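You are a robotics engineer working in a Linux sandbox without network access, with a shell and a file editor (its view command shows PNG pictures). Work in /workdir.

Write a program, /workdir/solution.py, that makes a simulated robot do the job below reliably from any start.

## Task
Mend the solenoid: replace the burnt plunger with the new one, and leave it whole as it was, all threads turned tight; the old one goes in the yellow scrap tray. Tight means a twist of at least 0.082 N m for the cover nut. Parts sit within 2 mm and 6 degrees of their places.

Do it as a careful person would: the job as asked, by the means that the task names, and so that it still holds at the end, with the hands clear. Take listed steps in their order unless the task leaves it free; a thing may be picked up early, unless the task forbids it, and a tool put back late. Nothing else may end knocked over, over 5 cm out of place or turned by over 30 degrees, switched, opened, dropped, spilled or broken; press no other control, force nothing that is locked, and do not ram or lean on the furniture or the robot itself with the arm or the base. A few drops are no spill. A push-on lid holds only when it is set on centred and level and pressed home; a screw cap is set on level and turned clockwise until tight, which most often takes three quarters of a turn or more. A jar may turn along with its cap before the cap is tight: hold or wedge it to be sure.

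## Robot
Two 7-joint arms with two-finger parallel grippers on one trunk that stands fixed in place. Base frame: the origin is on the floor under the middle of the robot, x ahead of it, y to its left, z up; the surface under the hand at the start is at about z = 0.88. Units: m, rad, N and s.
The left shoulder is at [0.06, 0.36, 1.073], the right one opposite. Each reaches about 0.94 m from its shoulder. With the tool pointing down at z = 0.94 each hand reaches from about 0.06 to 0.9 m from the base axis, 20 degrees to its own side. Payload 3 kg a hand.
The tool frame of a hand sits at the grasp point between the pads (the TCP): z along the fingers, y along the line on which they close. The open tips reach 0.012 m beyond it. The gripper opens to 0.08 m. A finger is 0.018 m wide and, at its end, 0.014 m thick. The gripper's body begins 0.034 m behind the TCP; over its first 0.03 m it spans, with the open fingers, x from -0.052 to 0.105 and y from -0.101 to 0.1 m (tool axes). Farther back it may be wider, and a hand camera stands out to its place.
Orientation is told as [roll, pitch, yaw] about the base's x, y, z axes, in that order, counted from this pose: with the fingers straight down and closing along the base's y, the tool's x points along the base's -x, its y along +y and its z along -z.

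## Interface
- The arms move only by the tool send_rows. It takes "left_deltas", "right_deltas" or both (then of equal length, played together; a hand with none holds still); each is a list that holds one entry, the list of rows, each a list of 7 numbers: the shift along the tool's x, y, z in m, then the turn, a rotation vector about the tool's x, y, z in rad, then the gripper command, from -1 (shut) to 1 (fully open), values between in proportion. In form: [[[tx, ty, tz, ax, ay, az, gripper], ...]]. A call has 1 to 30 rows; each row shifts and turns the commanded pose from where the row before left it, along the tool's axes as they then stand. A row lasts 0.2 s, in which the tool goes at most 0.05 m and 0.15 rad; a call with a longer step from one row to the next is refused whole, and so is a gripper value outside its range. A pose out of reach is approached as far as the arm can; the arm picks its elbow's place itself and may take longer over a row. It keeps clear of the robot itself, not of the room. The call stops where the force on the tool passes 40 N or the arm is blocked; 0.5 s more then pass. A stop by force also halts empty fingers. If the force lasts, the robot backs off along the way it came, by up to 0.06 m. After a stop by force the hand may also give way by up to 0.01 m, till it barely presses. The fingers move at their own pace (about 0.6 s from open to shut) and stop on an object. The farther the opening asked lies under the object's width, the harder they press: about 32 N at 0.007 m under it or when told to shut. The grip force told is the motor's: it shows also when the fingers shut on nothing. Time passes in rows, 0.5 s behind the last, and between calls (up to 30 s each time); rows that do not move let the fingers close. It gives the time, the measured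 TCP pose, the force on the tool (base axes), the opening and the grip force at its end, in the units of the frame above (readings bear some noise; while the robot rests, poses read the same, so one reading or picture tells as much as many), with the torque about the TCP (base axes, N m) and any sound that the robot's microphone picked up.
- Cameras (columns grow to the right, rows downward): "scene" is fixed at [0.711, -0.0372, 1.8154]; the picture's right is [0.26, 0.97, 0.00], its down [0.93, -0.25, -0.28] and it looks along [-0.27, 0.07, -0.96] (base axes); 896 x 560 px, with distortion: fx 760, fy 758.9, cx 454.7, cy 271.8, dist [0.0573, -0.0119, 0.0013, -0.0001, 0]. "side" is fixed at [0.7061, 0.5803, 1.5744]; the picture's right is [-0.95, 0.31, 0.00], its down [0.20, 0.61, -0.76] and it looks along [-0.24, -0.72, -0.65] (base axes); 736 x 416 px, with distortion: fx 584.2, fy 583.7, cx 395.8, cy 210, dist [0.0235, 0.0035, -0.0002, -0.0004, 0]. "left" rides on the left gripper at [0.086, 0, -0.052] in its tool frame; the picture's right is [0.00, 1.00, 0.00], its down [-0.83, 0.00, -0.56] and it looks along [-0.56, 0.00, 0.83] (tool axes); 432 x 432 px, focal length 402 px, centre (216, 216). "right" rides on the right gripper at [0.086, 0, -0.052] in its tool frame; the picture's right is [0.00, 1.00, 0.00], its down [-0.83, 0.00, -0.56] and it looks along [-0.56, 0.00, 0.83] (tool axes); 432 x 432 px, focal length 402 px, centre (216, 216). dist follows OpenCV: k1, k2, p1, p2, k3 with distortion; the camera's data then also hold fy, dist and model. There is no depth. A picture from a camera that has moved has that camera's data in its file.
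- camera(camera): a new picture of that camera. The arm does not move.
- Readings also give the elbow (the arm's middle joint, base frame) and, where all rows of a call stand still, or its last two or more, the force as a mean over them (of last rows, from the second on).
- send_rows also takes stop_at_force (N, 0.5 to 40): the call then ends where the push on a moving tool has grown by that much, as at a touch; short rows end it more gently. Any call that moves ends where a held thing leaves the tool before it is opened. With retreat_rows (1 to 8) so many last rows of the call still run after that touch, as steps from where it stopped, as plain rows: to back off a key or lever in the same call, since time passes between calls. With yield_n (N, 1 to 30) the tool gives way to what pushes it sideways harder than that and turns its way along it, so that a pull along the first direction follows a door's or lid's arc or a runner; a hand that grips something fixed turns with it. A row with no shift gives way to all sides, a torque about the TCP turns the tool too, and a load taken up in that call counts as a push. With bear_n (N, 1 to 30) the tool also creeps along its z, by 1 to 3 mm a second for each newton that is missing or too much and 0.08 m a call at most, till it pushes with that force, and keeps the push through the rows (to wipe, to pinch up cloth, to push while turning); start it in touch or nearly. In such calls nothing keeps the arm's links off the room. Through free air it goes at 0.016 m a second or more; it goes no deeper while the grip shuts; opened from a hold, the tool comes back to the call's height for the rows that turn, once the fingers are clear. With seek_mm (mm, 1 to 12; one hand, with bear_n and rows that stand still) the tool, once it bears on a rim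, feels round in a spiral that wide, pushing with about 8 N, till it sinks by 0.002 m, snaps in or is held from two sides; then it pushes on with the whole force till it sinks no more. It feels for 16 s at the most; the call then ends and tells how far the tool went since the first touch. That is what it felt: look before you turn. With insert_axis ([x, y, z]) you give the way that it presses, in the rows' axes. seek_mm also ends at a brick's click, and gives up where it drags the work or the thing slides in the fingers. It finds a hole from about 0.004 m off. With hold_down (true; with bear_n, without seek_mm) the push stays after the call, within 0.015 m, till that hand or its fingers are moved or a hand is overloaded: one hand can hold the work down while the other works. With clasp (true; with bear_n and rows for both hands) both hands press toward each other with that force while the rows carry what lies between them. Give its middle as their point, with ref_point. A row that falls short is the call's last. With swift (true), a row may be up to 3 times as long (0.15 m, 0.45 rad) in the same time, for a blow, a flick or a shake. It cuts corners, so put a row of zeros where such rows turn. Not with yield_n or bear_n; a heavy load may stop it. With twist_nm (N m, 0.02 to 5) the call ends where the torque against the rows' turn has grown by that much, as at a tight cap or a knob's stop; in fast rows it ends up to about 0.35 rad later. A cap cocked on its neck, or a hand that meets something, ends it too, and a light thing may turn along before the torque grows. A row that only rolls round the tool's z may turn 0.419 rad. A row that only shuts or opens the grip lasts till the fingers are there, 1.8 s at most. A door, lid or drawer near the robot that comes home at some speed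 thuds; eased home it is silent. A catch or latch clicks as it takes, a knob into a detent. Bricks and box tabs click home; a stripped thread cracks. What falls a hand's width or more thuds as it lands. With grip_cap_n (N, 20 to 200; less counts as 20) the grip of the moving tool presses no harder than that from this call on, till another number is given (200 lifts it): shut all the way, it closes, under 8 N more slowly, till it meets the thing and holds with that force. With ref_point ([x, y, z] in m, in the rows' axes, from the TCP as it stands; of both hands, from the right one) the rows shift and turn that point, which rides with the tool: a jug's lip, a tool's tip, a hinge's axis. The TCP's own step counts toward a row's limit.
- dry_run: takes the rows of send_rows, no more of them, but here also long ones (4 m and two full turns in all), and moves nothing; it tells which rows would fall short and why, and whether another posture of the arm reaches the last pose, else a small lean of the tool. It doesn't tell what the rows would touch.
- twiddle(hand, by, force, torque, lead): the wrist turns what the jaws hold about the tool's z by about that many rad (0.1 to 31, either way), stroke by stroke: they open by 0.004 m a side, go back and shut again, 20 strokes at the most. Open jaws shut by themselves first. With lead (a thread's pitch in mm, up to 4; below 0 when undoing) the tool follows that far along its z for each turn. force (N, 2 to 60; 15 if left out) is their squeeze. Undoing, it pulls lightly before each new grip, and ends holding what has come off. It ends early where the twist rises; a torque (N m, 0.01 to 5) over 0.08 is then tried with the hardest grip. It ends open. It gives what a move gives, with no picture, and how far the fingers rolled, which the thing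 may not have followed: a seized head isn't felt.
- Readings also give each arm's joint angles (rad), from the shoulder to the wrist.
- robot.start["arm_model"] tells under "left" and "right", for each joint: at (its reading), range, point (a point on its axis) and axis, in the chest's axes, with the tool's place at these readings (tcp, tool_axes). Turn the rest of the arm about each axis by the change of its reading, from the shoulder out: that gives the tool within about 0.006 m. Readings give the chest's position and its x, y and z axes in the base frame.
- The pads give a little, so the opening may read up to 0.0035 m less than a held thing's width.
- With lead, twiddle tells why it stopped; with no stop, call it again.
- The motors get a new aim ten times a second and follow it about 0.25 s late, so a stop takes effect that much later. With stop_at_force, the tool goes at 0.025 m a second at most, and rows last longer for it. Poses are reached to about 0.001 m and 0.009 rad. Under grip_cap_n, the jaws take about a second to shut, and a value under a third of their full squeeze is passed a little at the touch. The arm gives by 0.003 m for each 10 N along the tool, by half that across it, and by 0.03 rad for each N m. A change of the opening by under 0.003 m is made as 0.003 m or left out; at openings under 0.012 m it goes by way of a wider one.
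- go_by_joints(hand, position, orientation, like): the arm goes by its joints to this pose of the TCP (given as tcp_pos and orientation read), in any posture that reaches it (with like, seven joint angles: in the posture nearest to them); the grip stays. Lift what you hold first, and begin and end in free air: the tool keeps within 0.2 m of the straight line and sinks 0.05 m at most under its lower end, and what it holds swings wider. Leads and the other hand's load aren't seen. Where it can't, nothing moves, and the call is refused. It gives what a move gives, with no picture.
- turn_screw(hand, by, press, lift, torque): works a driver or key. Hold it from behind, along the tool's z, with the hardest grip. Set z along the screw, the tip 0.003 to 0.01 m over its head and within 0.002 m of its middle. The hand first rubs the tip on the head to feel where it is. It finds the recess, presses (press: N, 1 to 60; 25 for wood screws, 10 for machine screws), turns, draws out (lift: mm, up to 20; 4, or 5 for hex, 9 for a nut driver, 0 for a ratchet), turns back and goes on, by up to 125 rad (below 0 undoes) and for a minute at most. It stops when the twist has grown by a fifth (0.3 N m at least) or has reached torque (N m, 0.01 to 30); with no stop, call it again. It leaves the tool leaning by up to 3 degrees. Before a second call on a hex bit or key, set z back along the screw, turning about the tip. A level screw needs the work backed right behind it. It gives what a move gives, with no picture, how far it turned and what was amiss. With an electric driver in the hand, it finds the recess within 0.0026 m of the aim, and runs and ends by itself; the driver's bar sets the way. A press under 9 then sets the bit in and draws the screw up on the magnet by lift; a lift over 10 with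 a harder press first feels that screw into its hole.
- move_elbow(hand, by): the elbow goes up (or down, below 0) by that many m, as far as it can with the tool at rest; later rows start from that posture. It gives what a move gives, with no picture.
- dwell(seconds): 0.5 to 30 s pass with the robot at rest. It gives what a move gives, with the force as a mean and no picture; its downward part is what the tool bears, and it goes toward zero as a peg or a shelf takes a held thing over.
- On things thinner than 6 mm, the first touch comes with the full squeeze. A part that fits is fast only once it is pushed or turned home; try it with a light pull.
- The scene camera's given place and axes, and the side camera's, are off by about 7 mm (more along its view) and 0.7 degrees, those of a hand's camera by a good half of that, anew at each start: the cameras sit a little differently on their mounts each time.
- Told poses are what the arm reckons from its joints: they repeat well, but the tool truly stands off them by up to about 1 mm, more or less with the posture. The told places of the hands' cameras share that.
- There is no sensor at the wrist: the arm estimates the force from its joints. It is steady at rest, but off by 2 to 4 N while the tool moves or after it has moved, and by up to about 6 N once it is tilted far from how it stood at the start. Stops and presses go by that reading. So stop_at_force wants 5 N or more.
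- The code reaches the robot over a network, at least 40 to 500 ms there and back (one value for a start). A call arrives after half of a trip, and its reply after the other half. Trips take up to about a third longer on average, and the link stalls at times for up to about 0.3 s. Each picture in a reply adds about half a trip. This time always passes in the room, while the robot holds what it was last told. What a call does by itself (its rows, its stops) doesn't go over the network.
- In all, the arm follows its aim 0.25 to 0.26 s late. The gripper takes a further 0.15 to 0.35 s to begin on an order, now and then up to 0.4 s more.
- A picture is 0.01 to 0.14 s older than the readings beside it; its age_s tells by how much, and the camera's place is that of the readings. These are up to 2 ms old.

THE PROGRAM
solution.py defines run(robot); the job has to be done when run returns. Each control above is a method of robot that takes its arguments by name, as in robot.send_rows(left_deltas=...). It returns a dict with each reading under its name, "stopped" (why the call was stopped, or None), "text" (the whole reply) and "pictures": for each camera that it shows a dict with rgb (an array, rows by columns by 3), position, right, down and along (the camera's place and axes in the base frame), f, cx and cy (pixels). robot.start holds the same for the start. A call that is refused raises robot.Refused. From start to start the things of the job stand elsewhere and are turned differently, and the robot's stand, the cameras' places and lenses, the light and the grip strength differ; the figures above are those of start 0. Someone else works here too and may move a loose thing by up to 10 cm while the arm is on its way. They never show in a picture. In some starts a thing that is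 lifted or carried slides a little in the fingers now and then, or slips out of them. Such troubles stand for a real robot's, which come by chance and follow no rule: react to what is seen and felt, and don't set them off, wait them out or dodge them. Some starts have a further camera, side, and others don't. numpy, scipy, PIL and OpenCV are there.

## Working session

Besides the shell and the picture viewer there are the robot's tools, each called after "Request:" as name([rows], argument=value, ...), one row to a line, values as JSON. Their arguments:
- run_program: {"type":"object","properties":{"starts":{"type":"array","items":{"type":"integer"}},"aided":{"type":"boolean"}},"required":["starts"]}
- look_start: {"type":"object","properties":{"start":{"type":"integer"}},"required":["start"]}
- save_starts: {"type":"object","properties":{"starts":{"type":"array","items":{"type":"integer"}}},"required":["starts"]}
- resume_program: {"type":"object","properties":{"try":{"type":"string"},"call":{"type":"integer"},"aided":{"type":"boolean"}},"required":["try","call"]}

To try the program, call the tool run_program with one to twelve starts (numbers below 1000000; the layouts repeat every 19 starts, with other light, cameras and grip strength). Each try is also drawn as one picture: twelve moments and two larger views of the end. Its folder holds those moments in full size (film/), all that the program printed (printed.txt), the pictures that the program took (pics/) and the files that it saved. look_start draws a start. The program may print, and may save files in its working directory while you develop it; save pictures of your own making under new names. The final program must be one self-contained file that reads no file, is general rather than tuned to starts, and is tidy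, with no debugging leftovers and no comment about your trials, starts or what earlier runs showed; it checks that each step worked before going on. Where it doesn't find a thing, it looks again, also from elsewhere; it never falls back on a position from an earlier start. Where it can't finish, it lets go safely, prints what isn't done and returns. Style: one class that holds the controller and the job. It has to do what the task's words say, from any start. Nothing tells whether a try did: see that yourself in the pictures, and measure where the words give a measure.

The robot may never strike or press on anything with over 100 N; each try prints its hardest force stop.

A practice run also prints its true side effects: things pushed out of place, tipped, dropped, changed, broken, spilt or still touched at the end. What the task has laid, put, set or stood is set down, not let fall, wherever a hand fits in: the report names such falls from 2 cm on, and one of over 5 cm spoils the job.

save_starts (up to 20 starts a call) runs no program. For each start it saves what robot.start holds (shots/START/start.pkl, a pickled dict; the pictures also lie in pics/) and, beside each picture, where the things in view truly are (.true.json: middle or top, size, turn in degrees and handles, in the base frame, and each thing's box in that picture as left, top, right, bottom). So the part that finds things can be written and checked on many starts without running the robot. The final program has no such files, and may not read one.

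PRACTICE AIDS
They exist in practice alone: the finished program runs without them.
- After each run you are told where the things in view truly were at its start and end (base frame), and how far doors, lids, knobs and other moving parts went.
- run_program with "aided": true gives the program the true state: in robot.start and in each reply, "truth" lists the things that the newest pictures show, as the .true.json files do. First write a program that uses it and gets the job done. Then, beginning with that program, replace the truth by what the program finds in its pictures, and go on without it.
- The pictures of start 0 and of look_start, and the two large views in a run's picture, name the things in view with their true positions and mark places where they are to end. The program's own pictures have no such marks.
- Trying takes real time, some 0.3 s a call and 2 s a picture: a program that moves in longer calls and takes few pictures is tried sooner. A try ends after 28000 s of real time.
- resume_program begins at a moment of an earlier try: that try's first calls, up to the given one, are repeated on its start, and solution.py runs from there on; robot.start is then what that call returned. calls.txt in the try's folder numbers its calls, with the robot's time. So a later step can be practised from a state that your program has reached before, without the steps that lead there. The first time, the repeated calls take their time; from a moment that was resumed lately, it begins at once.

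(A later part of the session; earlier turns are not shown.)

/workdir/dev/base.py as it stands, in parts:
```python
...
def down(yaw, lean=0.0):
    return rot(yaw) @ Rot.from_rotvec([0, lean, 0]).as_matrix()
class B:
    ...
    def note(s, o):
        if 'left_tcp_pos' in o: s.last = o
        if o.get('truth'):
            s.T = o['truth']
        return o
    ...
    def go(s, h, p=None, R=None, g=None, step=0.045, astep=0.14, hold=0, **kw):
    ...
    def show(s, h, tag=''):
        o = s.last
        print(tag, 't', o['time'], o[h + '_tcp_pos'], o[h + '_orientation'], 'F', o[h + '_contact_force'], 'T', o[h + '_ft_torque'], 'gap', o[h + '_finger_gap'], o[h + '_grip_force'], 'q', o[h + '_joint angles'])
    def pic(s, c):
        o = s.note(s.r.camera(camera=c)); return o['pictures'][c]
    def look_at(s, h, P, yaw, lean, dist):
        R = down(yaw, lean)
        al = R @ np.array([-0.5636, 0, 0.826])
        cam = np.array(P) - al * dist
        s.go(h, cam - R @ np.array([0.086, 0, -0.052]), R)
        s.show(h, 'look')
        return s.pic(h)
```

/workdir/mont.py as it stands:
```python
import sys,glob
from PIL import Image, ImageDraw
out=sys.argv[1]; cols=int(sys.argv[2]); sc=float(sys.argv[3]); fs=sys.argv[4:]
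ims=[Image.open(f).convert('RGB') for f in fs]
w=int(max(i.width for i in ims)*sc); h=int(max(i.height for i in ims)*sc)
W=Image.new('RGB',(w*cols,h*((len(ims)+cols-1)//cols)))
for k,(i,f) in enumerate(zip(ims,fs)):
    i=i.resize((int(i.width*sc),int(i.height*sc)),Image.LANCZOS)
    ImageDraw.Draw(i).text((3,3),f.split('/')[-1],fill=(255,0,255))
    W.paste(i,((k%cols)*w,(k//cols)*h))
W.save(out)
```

View /workdir/my/m.png

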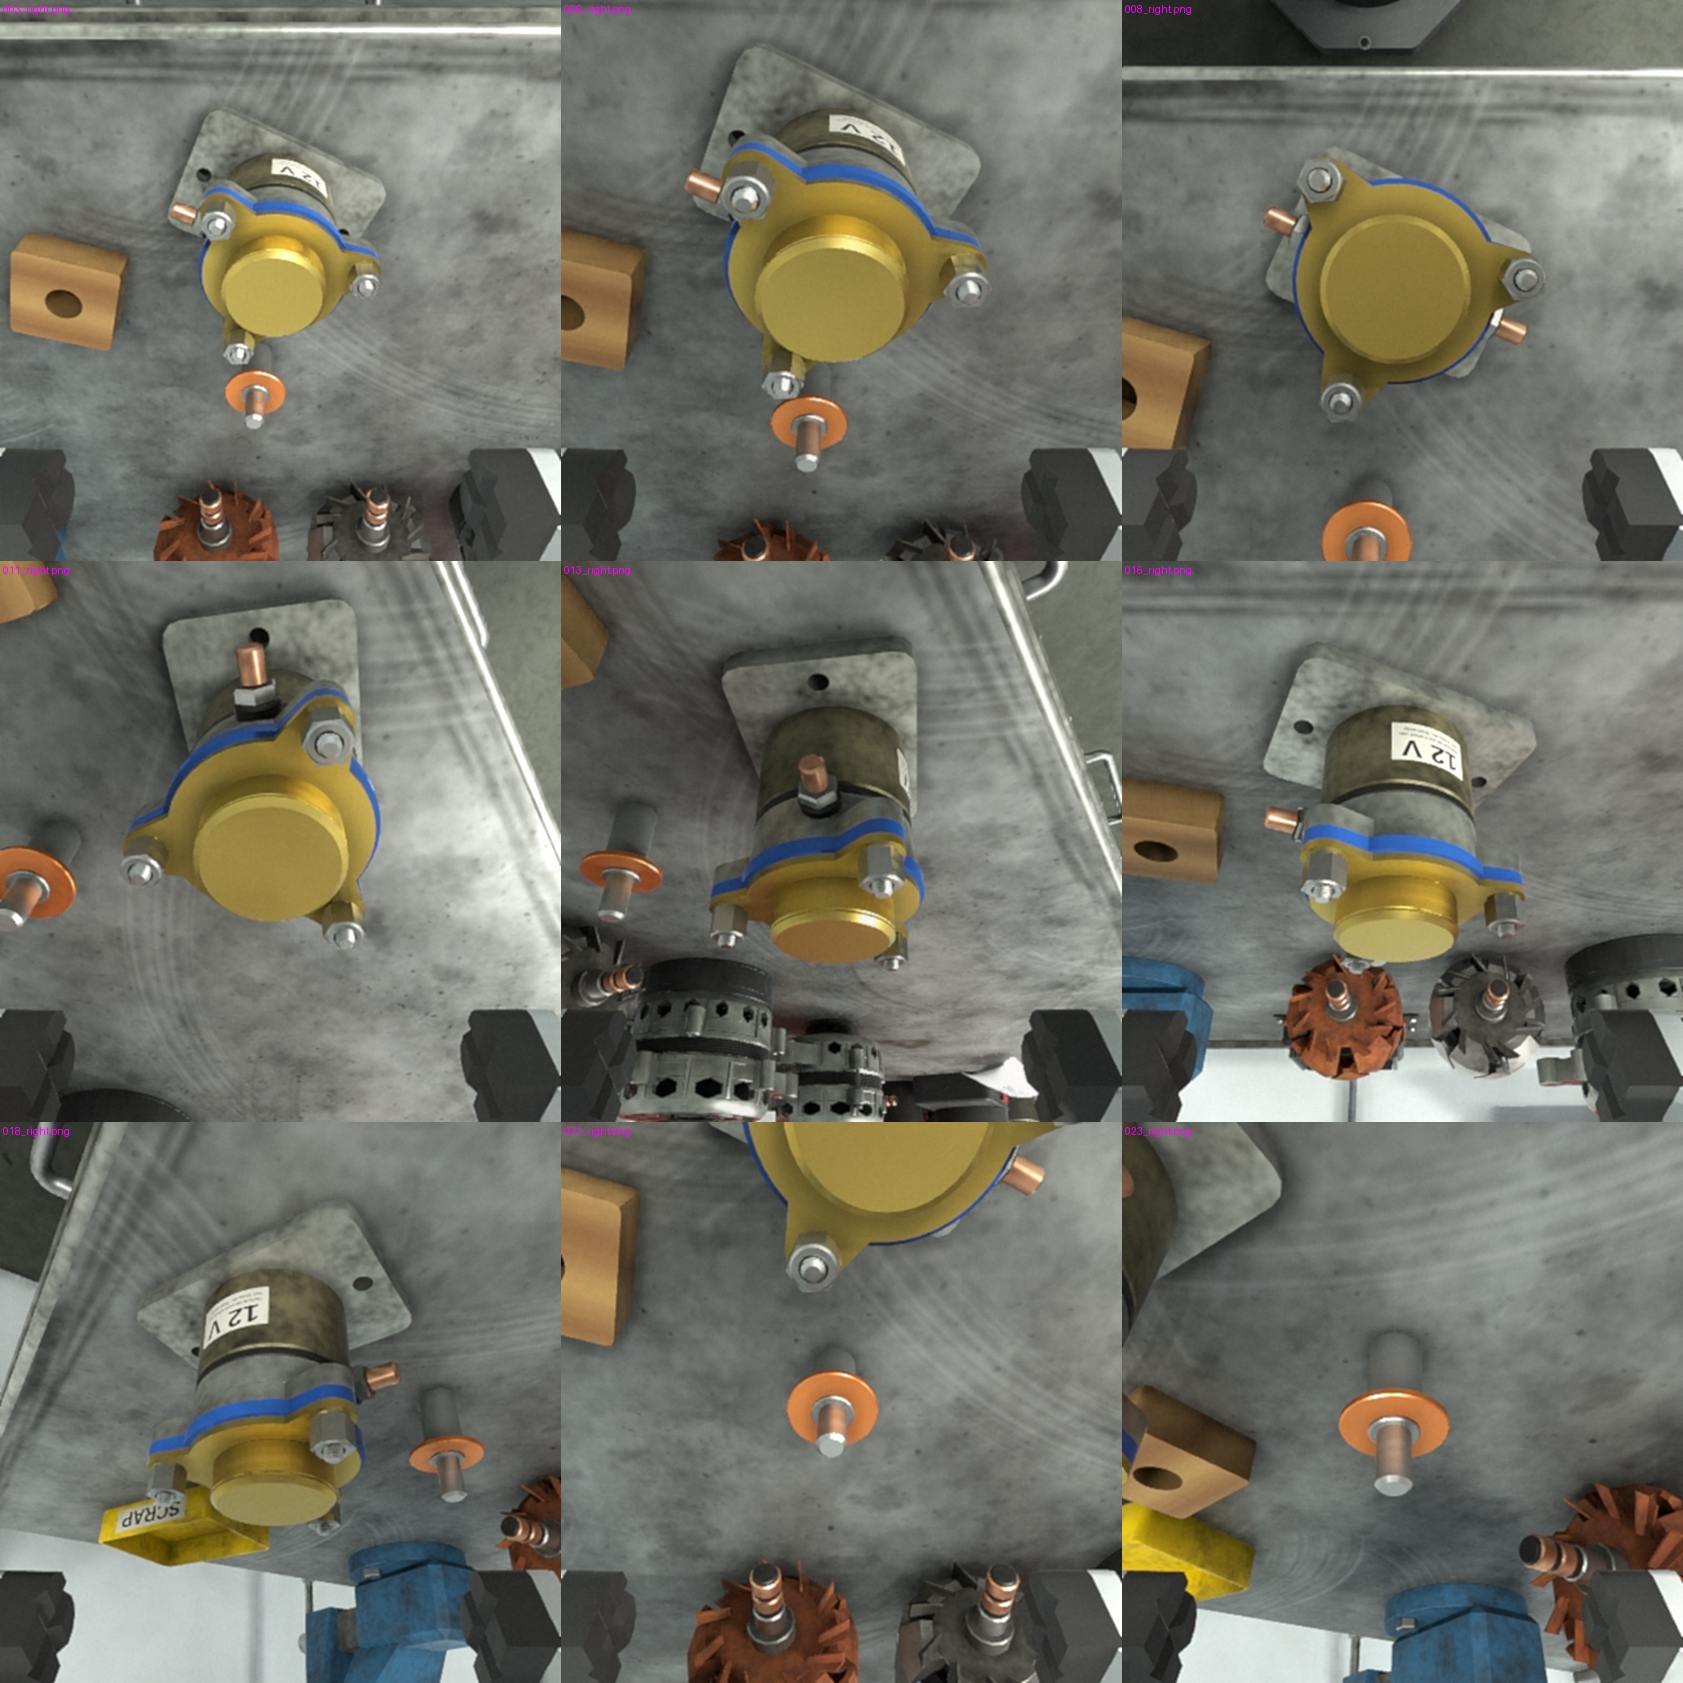

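```bash
cd /workdir; cat > dev/e2.py <<'E'
def nuts_of(o):
    return [(t['centre'], t['yaw'], t['tilt']) for t in o.get('truth', []) if t['name'] in ('cover nut', 'solenoid body')]
def G(w): return w / 0.04 - 1
def run(robot):
    b = B(robot)
    things = robot.start['truth']
    nuts = np.array([t['centre'] for t in things if t['name'] == 'cover nut'])
    c = nuts.mean(0)
    n = nuts[np.argmin(nuts[:, 0])]
    a = np.arctan2(*(n - c)[1::-1]) + np.pi
    a = (a + np.pi) % (2 * np.pi) - np.pi
    print(n, a)
    b.go('right', [0.5, -0.25, 1.15])
    b.go('left', [n[0], n[1], 1.03], down(a), g=G(0.022)); b.pic('left')
    b.go('left', [n[0], n[1], 1.0], down(a)); b.pic('left')
    b.go('left', [n[0], n[1], 0.976], down(a), stop_at_force=8); b.show('left'); b.pic('left')
    b.look_at('right', n, 0.9, -0.75, 0.27)
    b.go('left', g=-1, hold=3); b.show('left'); b.pic('left'); b.pic('right')
    for k in range(3):
        b.go('left', R=down(a + 0.17 * (k + 1)), hold=2); b.show('left', 'turn')
    b.pic('left'); b.pic('right'); print(nuts_of({'truth': b.T}))
    b.go('left', g=G(0.02), hold=3); b.show('left')
    b.go('left', R=down(a - 0.52)); b.show('left'); b.pic('left'); b.pic('right')
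    b.go('left', g=-1, hold=3); b.show('left')
    o = b.note(robot.twiddle(hand='left', by=-1.05, lead=-1.0)); print(o['text'])
    b.pic('left'); b.pic('right'); print(nuts_of({'truth': b.T}))
    o = b.note(robot.twiddle(hand='left', by=-6.28, lead=-1.0)); print(o['text'])
    b.pic('left'); b.pic('right'); print(nuts_of({'truth': b.T}))
E
cat dev/base.py dev/e2.py > solution.py
```

```text
(no output)
```

Request:
run_program(starts=[1], aided=true)

```text
start 1: the program ran to its end; ended at 57 s after 28 calls; force stops 0; side effects: none; picture: runs/004_start1/film.png
truly, at the start (base frame, m): solenoid body middle [0.585, 0.065, 0.927], turned -116.0 degrees; new plunger middle [0.696, 0.054, 0.911], turned 170.0 degrees; cover seal middle [0.586, 0.064, 0.954], turned -116.0 degrees; solenoid cover middle [0.587, 0.064, 0.966], turned -116.0 degrees; cover nut middle [0.615, 0.05, 0.965], turned -116.0 degrees; cover nut middle [0.577, 0.105, 0.965], turned -116.0 degrees; cover nut middle [0.548, 0.045, 0.965], turned -116.0 degrees; yellow scrap tray top [0.655, -0.192, 0.884], turned -117.0 degrees; yellow scrap tray middle [0.655, -0.192, 0.894], turned -117.0 degrees; wooden plunger block middle [0.637, -0.059, 0.891], turned -107.0 degrees; vice jaw middle [0.91, -0.278, 0.958], slid to 0.03 (shut 0.0, open 0.09); rusty rotor middle [0.863, 0.02, 0.929], turned -90.0 degrees; shaft nut middle [0.865, 0.28, 1.026], turned -70.0 degrees; ribbed pulley middle [0.865, 0.28, 1.017], turned -70.0 degrees; vice handle middle [0.91, -0.366, 0.942], turned to 2160.0 degrees (shut 0.0, open 6480.0); pulley-up alternator middle [0.865, 0.28, 0.956], turned -70.0 degrees
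truly, at the end (base frame, m): solenoid body middle [0.6, 0.05, 0.927], turned -102.0 degrees; new plunger middle [0.696, 0.054, 0.911], turned 170.0 degrees; cover seal middle [0.601, 0.05, 0.954], turned -102.0 degrees; solenoid cover middle [0.602, 0.049, 0.966], turned -102.0 degrees; cover nut middle [0.632, 0.043, 0.965], turned -102.0 degrees; cover nut middle [0.583, 0.088, 0.965], turned -102.0 degrees; cover nut middle [0.569, 0.022, 0.966], turned 45.0 degrees; yellow scrap tray top [0.655, -0.192, 0.884], turned -117.0 degrees; wooden plunger block middle [0.637, -0.059, 0.891], turned -107.0 degrees; upper right drawer middle [0.641, 0.052, 0.736], slid to 0.0 (shut 0.0, open 0.32); yellow scrap tray middle [0.655, -0.192, 0.894], turned -117.0 degrees; rusty rotor middle [0.863, 0.02, 0.929], turned -90.0 degrees; bright rotor middle [0.863, 0.14, 0.929], turned -90.0 degrees; pulley-up alternator middle [0.865, 0.28, 0.956], turned -70.0 degrees; lower right drawer middle [0.641, 0.052, 0.592], slid to 0.0 (shut 0.0, open 0.32); ribbed pulley middle [0.865, 0.28, 1.017], turned -70.0 degrees
truly, parts that move: vice jaw slides from 0 (shut) to 90 (open) mm: 30 at the start, 30 to 30 on the way, 30 at the end; vice handle turns from 0 (shut) to 6480 (open) degrees: 2160 at the start, 2160 to 2160 on the way, 2160 at the end; upper right drawer slides from 0 (shut) to 320 (open) mm: 0 at the start, 0 to 0 on the way, 0 at the end; lower right drawer slides from 0 (shut) to 320 (open) mm: 0 at the start, 0 to 0 on the way, 0 at the end
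([0.548, 0.045, 0.965], -87.0, 0)]
 t 25.1 [0.5478, 0.0453, 0.9759] [0.004, 0.0, 1.106] F [0.8, -0.6, 0.3] T [0.05, -0.04, 0.05] gap 0.0196 0.1 q [0.309, 0.213, 0.274, 2.058, -0.073, 0.881, 1.73]
 t 27.7 [0.5479, 0.0455, 0.976] [0.004, 0.0, 0.077] F [1.3, 1.2, -0.1] T [-0.06, 0.02, 0.02] gap 0.0196 0.0 q [0.22, 0.22, 0.367, 2.059, -0.105, 0.883, 0.721]
 t 31.4 [0.5478, 0.0455, 0.9762] [0.003, 0.0, 0.08] F [1.1, 1.6, 0.1] T [-0.05, 0.01, 0.01] gap 0.0117 23.7 q [0.22, 0.218, 0.367, 2.059, -0.105, 0.883, 0.724]
time: 37.9
left_tcp_pos: [0.5479, 0.0454, 0.9763]
left_orientation: [0.004, 0.0, 1.122]
left_contact_force: [0.4, -0.3, -0.4]
left_mean force: [0.42, -0.18, -0.45]
left_ft_torque: [0.16, 0.0, 0.01]
left_finger_gap: 0.0196
left_grip_force: 0.1
left_joint angles: [0.323, 0.213, 0.258, 2.058, -0.07, 0.883, 1.744]
left_elbow: [0.19, 0.2939, 1.3649]
right_tcp_pos: [0.4453, -0.0846, 1.0448]
right_orientation: [0.003, -0.748, 0.901]
right_contact_force: [0.3, -0.6, -0.1]
right_mean force: [0.37, -0.55, -0.2]
right_ft_torque: [0.23, -0.24, 0.14]
right_finger_gap: 0.0801
right_grip_force: 0.1
right_joint angles: [1.194, -0.4, -0.499, 2.789, 0.625, -0.031, -0.878]
right_elbow: [0.0761, -0.427, 1.392]
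chest position: [-0.0001, -0.0, 1.073]
chest axes: [[1.0, 0.0, 0.0], [0.0, 1.0, 0.0], [0.0, 0.0, 1.0]]
fingers rolled: -1.047
strokes: 1
[([0.585, 0.065, 0.927], -115.0, 0), ([0.615, 0.05, 0.965], -115.0, 0), ([0.577, 0.105, 0.965], -115.0, 0), ([0.548, 0.045, 0.966], -26.0, 0)]
time: 55.4
left_tcp_pos: [0.5476, 0.0466, 0.975]
left_orientation: [0.007, 0.002, -2.021]
left_contact_force: [0.9, 1.2, -0.1]
left_mean force: [0.85, 1.18, -0.08]
left_ft_torque: [-0.13, 0.02, 0.02]
left_finger_gap: 0.0
left_grip_force: 14.4
left_joint angles: [0.033, 0.234, 0.559, 2.07, -0.164, 0.871, -1.335]
left_elbow: [0.1999, 0.3121, 1.3639]
right_tcp_pos: [0.4454, -0.0846, 1.0448]
right_orientation: [0.003, -0.748, 0.901]
right_contact_force: [0.3, 0.0, 0.4]
right_mean force: [0.39, 0.04, 0.5]
right_ft_torque: [0.14, -0.2, 0.1]
right_finger_gap: 0.0801
right_grip_force: 0.1
right_joint angles: [1.194, -0.4, -0.499, 2.789, 0.625, -0.031, -0.878]
right_elbow: [0.0761, -0.427, 1.392]
chest position: [-0.0001, -0.0, 1.073]
chest axes: [[1.0, 0.0, 0.0], [0.0, 1.0, 0.0], [0.0, 0.0, 1.0]]
fingers rolled: 0.0
strokes: 0
stopped: the grip shut on nothing
[([0.6, 0.05, 0.927], -102.0, 0), ([0.632, 0.043, 0.965], -102.0, 0), ([0.583, 0.088, 0.965], -102.0, 0), ([0.569, 0.022, 0.966], 45.0, 0)]
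```

```bash
cd /workdir; grep -v "^\(left\|right\|chest\)" runs/004_start1/printed.txt | head -20; python3 mont.py my/m.png 4 1.0 $(ls runs/004_start1/pics/*.png | grep -v /000)
```

```text
[0.548 0.045 0.965] 0.59517951381499
 t 8.3 [0.5477, 0.0452, 0.9758] [-0.002, -0.004, 0.595] F [1.1, 0.1, 1.5] T [0.04, 0.04, 0.12] gap 0.022 0.0 q [0.258, 0.215, 0.326, 2.063, -0.094, 0.874, 1.234]
look t 11.8 [0.4452, -0.0848, 1.0446] [0.0, -0.751, 0.904] F [0.1, -0.1, 0.0] T [0.21, -0.25, 0.12] gap 0.0801 0.1 q [1.199, -0.4, -0.503, 2.789, 0.627, -0.037, -0.881]
 t 14.8 [0.5476, 0.0454, 0.9759] [0.0, -0.004, 0.595] F [-1.5, 1.1, 0.6] T [0.05, 0.01, 0.09] gap 0.0114 24.5 q [0.258, 0.215, 0.326, 2.063, -0.094, 0.876, 1.234]
turn t 18.0 [0.5477, 0.0454, 0.9759] [-0.004, 0.004, 0.768] F [1.5, 0.4, 1.0] T [0.02, 0.02, 0.03] gap 0.0114 24.2 q [0.272, 0.213, 0.311, 2.065, -0.079, 0.873, 1.395]
turn t 19.7 [0.5477, 0.0453, 0.9759] [-0.001, -0.002, 0.928] F [1.7, -1.4, 0.0] T [0.11, 0.02, -0.03] gap 0.0114 24.5 q [0.291, 0.211, 0.291, 2.063, -0.082, 0.874, 1.559]
turn t 21.5 [0.5478, 0.0453, 0.9759] [0.004, 0.0, 1.106] F [0.7, -0.6, 0.2] T [0.04, -0.04, 0.06] gap 0.0114 24.0 q [0.309, 0.213, 0.274, 2.058, -0.073, 0.881, 1.73]
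[([0.585, 0.065, 0.927], -116.0, 0), ([0.615, 0.05, 0.965], -116.0, 0), ([0.577, 0.105, 0.965], -116.0, 0), ([0.548, 0.045, 0.965], -87.0, 0)]
 t 25.1 [0.5478, 0.0453, 0.9759] [0.004, 0.0, 1.106] F [0.8, -0.6, 0.3] T [0.05, -0.04, 0.05] gap 0.0196 0.1 q [0.309, 0.213, 0.274, 2.058, -0.073, 0.881, 1.73]
 t 27.7 [0.5479, 0.0455, 0.976] [0.004, 0.0, 0.077] F [1.3, 1.2, -0.1] T [-0.06, 0.02, 0.02] gap 0.0196 0.0 q [0.22, 0.22, 0.367, 2.059, -0.105, 0.883, 0.721]
 t 31.4 [0.5478, 0.0455, 0.9762] [0.003, 0.0, 0.08] F [1.1, 1.6, 0.1] T [-0.05, 0.01, 0.01] gap 0.0117 23.7 q [0.22, 0.218, 0.367, 2.059, -0.105, 0.883, 0.724]
time: 37.9
fingers rolled: -1.047
strokes: 1
[([0.585, 0.065, 0.927], -115.0, 0), ([0.615, 0.05, 0.965], -115.0, 0), ([0.577, 0.105, 0.965], -115.0, 0), ([0.548, 0.045, 0.966], -26.0, 0)]
time: 55.4
fingers rolled: 0.0
strokes: 0
stopped: the grip shut on nothing
[([0.6, 0.05, 0.927], -102.0, 0), ([0.632, 0.043, 0.965], -102.0, 0), ([0.583, 0.088, 0.965], -102.0, 0), ([0.569, 0.022, 0.966], 45.0, 0)]
```

View /workdir/my/m.png

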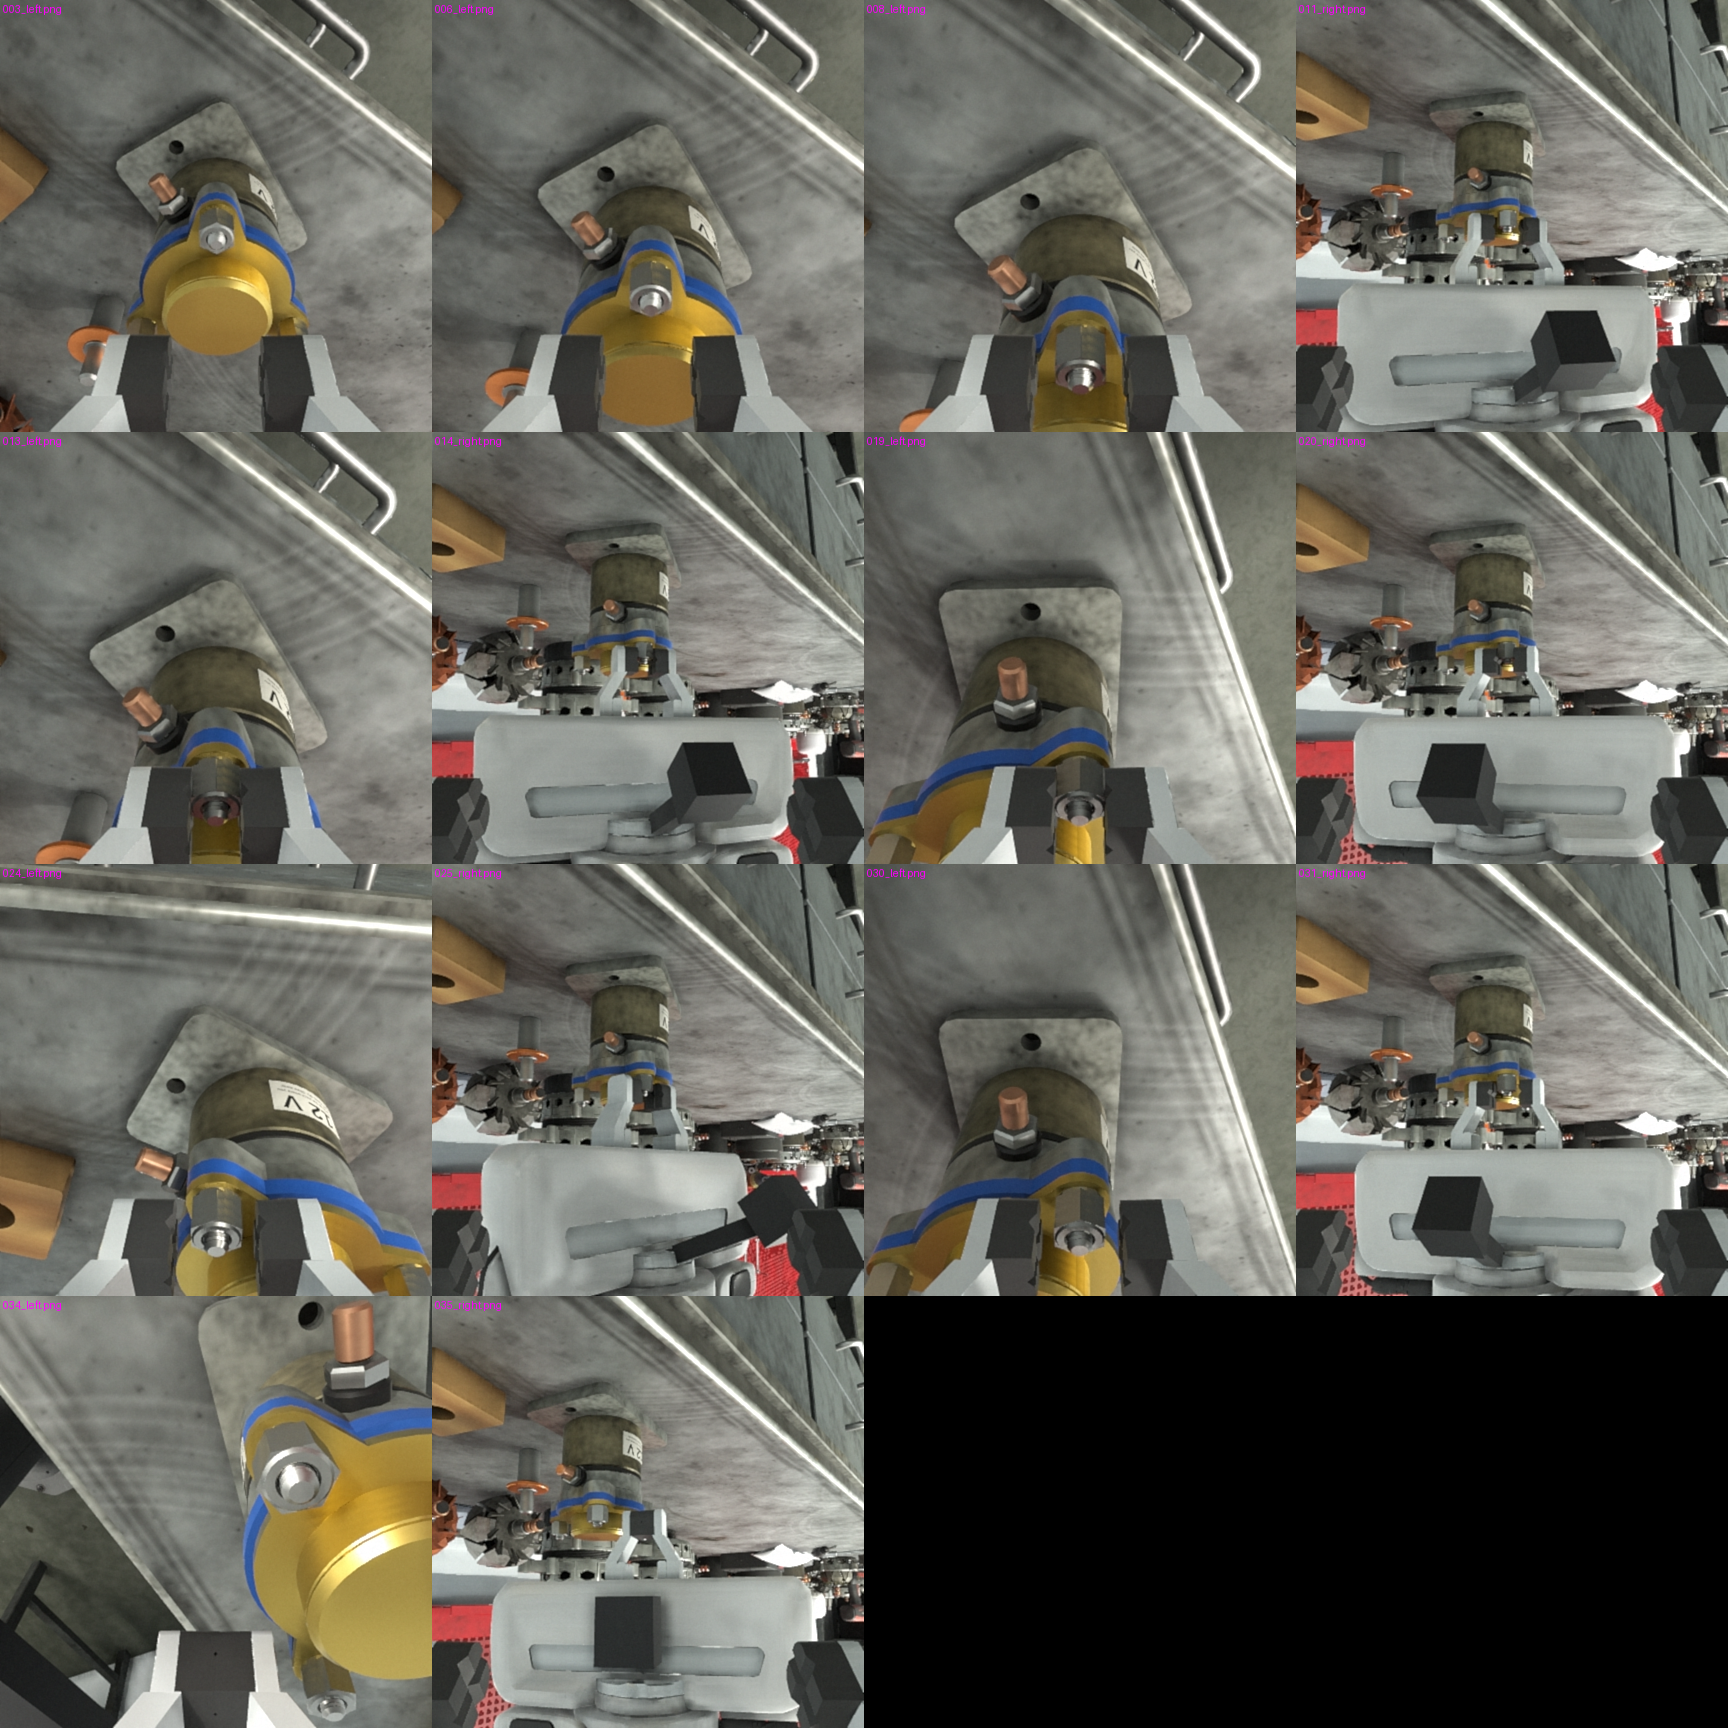

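```bash
cd /workdir; cat > dev/e3.py <<'E'
def nuts_of(o):
    return [(t['centre'], t['yaw'], t['tilt']) for t in o.get('truth', []) if t['name'] in ('cover nut', 'solenoid body')]
def G(w): return w / 0.04 - 1
def run(robot):
    b = B(robot)
    things = robot.start['truth']
    nuts = np.array([t['centre'] for t in things if t['name'] == 'cover nut'])
    c = nuts.mean(0)
    n = nuts[np.argmin(nuts[:, 0])]
    a = np.arctan2(*(n - c)[1::-1]) + np.pi
    a = (a + np.pi) % (2 * np.pi) - np.pi
    b.go('right', [0.5, -0.25, 1.15])
    b.go('left', [n[0], n[1], 1.03], down(a), g=G(0.020))
    b.go('left', [n[0], n[1], 0.976], down(a), stop_at_force=8); b.show('left'); b.pic('left')
    b.go('left', g=-1, hold=1); b.show('left')
    b.go('left', R=down(a + np.pi / 6)); b.go('left', g=G(0.02))
    s = np.pi / 9
    dz = 0.001 / 18
    for k in range(16):
        rows = []
        for j in range(3):
            rows += [[0, 0, 0, 0, 0, s, G(0.02)]] * 3 + [[0, 0, 0, 0, 0, 0, -1]] + [[0, 0, -dz, 0, 0, -s, -1]] * 3 + [[0, 0, 0, 0, 0, 0, G(0.02)]]
        o = b.note(robot.send_rows(left_deltas=[rows])); b.show('left', str(o['stopped']))
        b.pic('left'); print(k, nuts_of({'truth': b.T})[-1])
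E
cat dev/base.py dev/e3.py > solution.py
```

```text
(no output)
```

Request:
run_program(starts=[1], aided=true)

```text
start 1: the program ran to its end; ended at 173 s after 39 calls; force stops 0; side effects: none; picture: runs/005_start1/film.png
truly, at the start (base frame, m): solenoid body middle [0.585, 0.065, 0.927], turned -116.0 degrees; new plunger middle [0.696, 0.054, 0.911], turned 170.0 degrees; cover seal middle [0.586, 0.064, 0.954], turned -116.0 degrees; solenoid cover middle [0.587, 0.064, 0.966], turned -116.0 degrees; cover nut middle [0.615, 0.05, 0.965], turned -116.0 degrees; cover nut middle [0.577, 0.105, 0.965], turned -116.0 degrees; cover nut middle [0.548, 0.045, 0.965], turned -116.0 degrees; yellow scrap tray top [0.655, -0.192, 0.884], turned -117.0 degrees; yellow scrap tray middle [0.655, -0.192, 0.894], turned -117.0 degrees; wooden plunger block middle [0.637, -0.059, 0.891], turned -107.0 degrees; vice jaw middle [0.91, -0.278, 0.958], slid to 0.03 (shut 0.0, open 0.09); rusty rotor middle [0.863, 0.02, 0.929], turned -90.0 degrees; shaft nut middle [0.865, 0.28, 1.026], turned -70.0 degrees; ribbed pulley middle [0.865, 0.28, 1.017], turned -70.0 degrees; vice handle middle [0.91, -0.366, 0.942], turned to 2160.0 degrees (shut 0.0, open 6480.0); pulley-up alternator middle [0.865, 0.28, 0.956], turned -70.0 degrees
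truly, at the end (base frame, m): solenoid body middle [0.584, 0.063, 0.927], turned -112.0 degrees; new plunger middle [0.696, 0.054, 0.911], turned 170.0 degrees; cover seal middle [0.585, 0.063, 0.954], turned -112.0 degrees; solenoid cover middle [0.586, 0.062, 0.966], turned -112.0 degrees; cover nut middle [0.614, 0.051, 0.965], turned -112.0 degrees; cover nut middle [0.574, 0.103, 0.965], turned -112.0 degrees; cover nut middle [0.549, 0.041, 0.971], turned -137.0 degrees; yellow scrap tray top [0.655, -0.192, 0.884], turned -117.0 degrees; wooden plunger block middle [0.637, -0.059, 0.891], turned -107.0 degrees; upper right drawer middle [0.641, 0.052, 0.736], slid to 0.0 (shut 0.0, open 0.32); yellow scrap tray middle [0.655, -0.192, 0.894], turned -117.0 degrees; rusty rotor middle [0.863, 0.02, 0.929], turned -90.0 degrees; bright rotor middle [0.863, 0.14, 0.929], turned -90.0 degrees; ribbed pulley middle [0.865, 0.28, 1.017], turned -70.0 degrees; shaft nut middle [0.865, 0.28, 1.026], turned -70.0 degrees; pulley-up alternator middle [0.865, 0.28, 0.956], turned -70.0 degrees
truly, parts that move: vice jaw slides from 0 (shut) to 90 (open) mm: 30 at the start, 30 to 30 on the way, 30 at the end; vice handle turns from 0 (shut) to 6480 (open) degrees: 2160 at the start, 2160 to 2160 on the way, 2160 at the end; upper right drawer slides from 0 (shut) to 320 (open) mm: 0 at the start, 0 to 0 on the way, 0 at the end; lower right drawer slides from 0 (shut) to 320 (open) mm: 0 at the start, 0 to 0 on the way, 0 at the end
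 1.117] F [0.4, 0.6, -0.6] T [-0.1, -0.05, 0.03] gap 0.0202 0.1 q [0.353, 0.201, 0.227, 2.061, -0.061, 0.88, 1.731]
4 ([0.548, 0.045, 0.968], 95.0, 0)
None t 72.7 [0.5482, 0.0455, 0.9816] [-0.006, -0.002, 1.119] F [0.9, 0.7, 0.2] T [-0.03, -0.02, -0.09] gap 0.0202 0.1 q [0.316, 0.202, 0.265, 2.059, -0.072, 0.883, 1.74]
5 ([0.548, 0.045, 0.968], -86.0, 0)
None t 82.6 [0.5483, 0.045, 0.9822] [-0.006, -0.002, 1.119] F [1.3, 0.5, -0.6] T [-0.04, 0.08, 0.03] gap 0.0202 0.1 q [0.351, 0.199, 0.229, 2.058, -0.061, 0.885, 1.733]
6 ([0.548, 0.045, 0.969], 95.0, 0)
None t 92.9 [0.5482, 0.0455, 0.9838] [-0.005, 0.003, 1.12] F [1.5, -0.7, 1.4] T [0.19, 0.17, 0.03] gap 0.0202 0.0 q [0.312, 0.199, 0.267, 2.058, -0.063, 0.888, 1.735]
7 ([0.548, 0.045, 0.969], -85.0, 0)
None t 102.7 [0.5482, 0.0454, 0.9841] [-0.003, 0.002, 1.119] F [0.2, 0.0, -0.4] T [0.09, -0.07, 0.07] gap 0.0202 0.1 q [0.347, 0.197, 0.232, 2.056, -0.056, 0.892, 1.73]
8 ([0.548, 0.045, 0.97], 94.0, 0)
None t 112.7 [0.5492, 0.0453, 0.9852] [-0.002, 0.0, 1.119] F [0.1, 0.6, 0.8] T [-0.13, -0.06, 0.0] gap 0.0202 0.1 q [0.374, 0.197, 0.206, 2.051, -0.051, 0.897, 1.724]
9 ([0.548, 0.045, 0.97], -86.0, 0)
None t 122.8 [0.5487, 0.0453, 0.9857] [-0.003, 0.002, 1.119] F [0.4, -0.5, 0.0] T [0.07, -0.05, -0.02] gap 0.0202 0.0 q [0.342, 0.197, 0.237, 2.054, -0.058, 0.894, 1.73]
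10 ([0.548, 0.044, 0.971], 95.0, 0)
None t 132.7 [0.5487, 0.0453, 0.9868] [-0.001, 0.0, 1.113] F [0.5, 1.2, -0.9] T [-0.1, -0.1, -0.02] gap 0.0202 0.1 q [0.368, 0.194, 0.211, 2.053, -0.052, 0.899, 1.721]
11 ([0.549, 0.045, 0.971], -85.0, 0)
None t 142.7 [0.5485, 0.0456, 0.9878] [-0.005, 0.002, 1.119] F [1.2, 0.5, 0.1] T [-0.04, 0.06, 0.05] gap 0.0202 0.0 q [0.326, 0.194, 0.253, 2.053, -0.059, 0.897, 1.731]
12 ([0.549, 0.045, 0.971], 94.0, 0)
stopped in row 20 (left hand): the held thing left the tool; the commanded pose is now the measured one t 152.0 [0.5485, 0.0452, 0.9892] [-0.004, 0.004, 0.073] F [1.9, -0.5, 0.3] T [0.11, 0.06, 0.04] gap 0.0 18.3 q [0.264, 0.197, 0.319, 2.046, -0.072, 0.909, 0.695]
13 ([0.548, 0.041, 0.971], -146.0, 0)
None t 162.1 [0.5491, 0.0453, 0.9902] [-0.003, 0.007, 0.075] F [1.0, 0.9, 0.5] T [-0.11, 0.09, 0.11] gap 0.02 0.0 q [0.286, 0.197, 0.295, 2.042, -0.063, 0.915, 0.688]
14 ([0.549, 0.041, 0.971], -137.0, 0)
None t 172.0 [0.5487, 0.0452, 0.9912] [-0.004, 0.003, 0.072] F [0.7, 0.6, -1.2] T [-0.02, 0.04, 0.03] gap 0.02 0.1 q [0.305, 0.192, 0.276, 2.044, -0.059, 0.913, 0.686]
15 ([0.549, 0.041, 0.971], -137.0, 0)
```

```bash
cd /workdir; cut -c1-170 runs/005_start1/printed.txt; python3 mont.py my/m.png 6 0.7 $(ls runs/005_start1/pics/*.png | grep -v /000)
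```

```text
 t 6.9 [0.5485, 0.0452, 0.9764] [-0.003, 0.0, 0.595] F [1.5, 0.8, 1.6] T [-0.04, 0.0, 0.13] gap 0.0198 0.0 q [0.255, 0.215, 0.328, 2.063, -0.087, 0.874, 1.225]
 t 9.4 [0.5486, 0.0452, 0.9766] [-0.003, 0.0, 0.595] F [1.4, 0.7, 1.6] T [-0.04, 0.02, 0.12] gap 0.0114 23.9 q [0.255, 0.215, 0.328, 2.063, -0.086, 0.874, 1.225]
None t 22.2 [0.5484, 0.0456, 0.9769] [-0.004, 0.0, 1.114] F [0.7, 0.6, 1.7] T [0.09, 0.0, -0.09] gap 0.0196 0.1 q [0.347, 0.208, 0.232, 2.063, -0.063, 0.874, 1.73]
0 ([0.548, 0.045, 0.966], 95.0, 0)
None t 32.6 [0.5483, 0.0454, 0.9775] [-0.004, 0.007, 1.117] F [1.9, 0.4, 0.6] T [0.09, 0.09, 0.04] gap 0.0196 0.0 q [0.309, 0.209, 0.271, 2.061, -0.063, 0.876, 1.731]
1 ([0.548, 0.045, 0.966], -86.0, 0)
None t 42.2 [0.5486, 0.0457, 0.9789] [0.0, 0.0, 1.119] F [1.1, 1.2, -0.1] T [-0.22, -0.02, 0.01] gap 0.0202 0.0 q [0.347, 0.206, 0.232, 2.058, -0.059, 0.883, 1.731]
2 ([0.548, 0.045, 0.967], 95.0, 0)
None t 52.2 [0.5484, 0.0454, 0.9798] [-0.003, 0.002, 1.117] F [0.3, 0.3, 0.1] T [0.06, -0.1, -0.01] gap 0.0202 0.1 q [0.318, 0.206, 0.264, 2.059, -0.068, 0.881, 1.735]
3 ([0.548, 0.045, 0.967], -84.0, 0)
None t 62.2 [0.5484, 0.0457, 0.9804] [-0.006, -0.002, 1.117] F [0.4, 0.6, -0.6] T [-0.1, -0.05, 0.03] gap 0.0202 0.1 q [0.353, 0.201, 0.227, 2.061, -0.061, 0.88, 1.731]
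4 ([0.548, 0.045, 0.968], 95.0, 0)
None t 72.7 [0.5482, 0.0455, 0.9816] [-0.006, -0.002, 1.119] F [0.9, 0.7, 0.2] T [-0.03, -0.02, -0.09] gap 0.0202 0.1 q [0.316, 0.202, 0.265, 2.059, -0.072, 0.883, 1.74]
5 ([0.548, 0.045, 0.968], -86.0, 0)
None t 82.6 [0.5483, 0.045, 0.9822] [-0.006, -0.002, 1.119] F [1.3, 0.5, -0.6] T [-0.04, 0.08, 0.03] gap 0.0202 0.1 q [0.351, 0.199, 0.229, 2.058, -0.061, 0.885, 1.733]
6 ([0.548, 0.045, 0.969], 95.0, 0)
None t 92.9 [0.5482, 0.0455, 0.9838] [-0.005, 0.003, 1.12] F [1.5, -0.7, 1.4] T [0.19, 0.17, 0.03] gap 0.0202 0.0 q [0.312, 0.199, 0.267, 2.058, -0.063, 0.888, 1.735]
7 ([0.548, 0.045, 0.969], -85.0, 0)
None t 102.7 [0.5482, 0.0454, 0.9841] [-0.003, 0.002, 1.119] F [0.2, 0.0, -0.4] T [0.09, -0.07, 0.07] gap 0.0202 0.1 q [0.347, 0.197, 0.232, 2.056, -0.056, 0.892, 1.73]
8 ([0.548, 0.045, 0.97], 94.0, 0)
None t 112.7 [0.5492, 0.0453, 0.9852] [-0.002, 0.0, 1.119] F [0.1, 0.6, 0.8] T [-0.13, -0.06, 0.0] gap 0.0202 0.1 q [0.374, 0.197, 0.206, 2.051, -0.051, 0.897, 1.724]
9 ([0.548, 0.045, 0.97], -86.0, 0)
None t 122.8 [0.5487, 0.0453, 0.9857] [-0.003, 0.002, 1.119] F [0.4, -0.5, 0.0] T [0.07, -0.05, -0.02] gap 0.0202 0.0 q [0.342, 0.197, 0.237, 2.054, -0.058, 0.894, 1.73]
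10 ([0.548, 0.044, 0.971], 95.0, 0)
None t 132.7 [0.5487, 0.0453, 0.9868] [-0.001, 0.0, 1.113] F [0.5, 1.2, -0.9] T [-0.1, -0.1, -0.02] gap 0.0202 0.1 q [0.368, 0.194, 0.211, 2.053, -0.052, 0.899, 1.721]
11 ([0.549, 0.045, 0.971], -85.0, 0)
None t 142.7 [0.5485, 0.0456, 0.9878] [-0.005, 0.002, 1.119] F [1.2, 0.5, 0.1] T [-0.04, 0.06, 0.05] gap 0.0202 0.0 q [0.326, 0.194, 0.253, 2.053, -0.059, 0.897, 1.731]
12 ([0.549, 0.045, 0.971], 94.0, 0)
stopped in row 20 (left hand): the held thing left the tool; the commanded pose is now the measured one t 152.0 [0.5485, 0.0452, 0.9892] [-0.004, 0.004, 0.073] F [1.9, -0
13 ([0.548, 0.041, 0.971], -146.0, 0)
None t 162.1 [0.5491, 0.0453, 0.9902] [-0.003, 0.007, 0.075] F [1.0, 0.9, 0.5] T [-0.11, 0.09, 0.11] gap 0.02 0.0 q [0.286, 0.197, 0.295, 2.042, -0.063, 0.915, 0.688]
14 ([0.549, 0.041, 0.971], -137.0, 0)
None t 172.0 [0.5487, 0.0452, 0.9912] [-0.004, 0.003, 0.072] F [0.7, 0.6, -1.2] T [-0.02, 0.04, 0.03] gap 0.02 0.1 q [0.305, 0.192, 0.276, 2.044, -0.059, 0.913, 0.686]
15 ([0.549, 0.041, 0.971], -137.0, 0)
```

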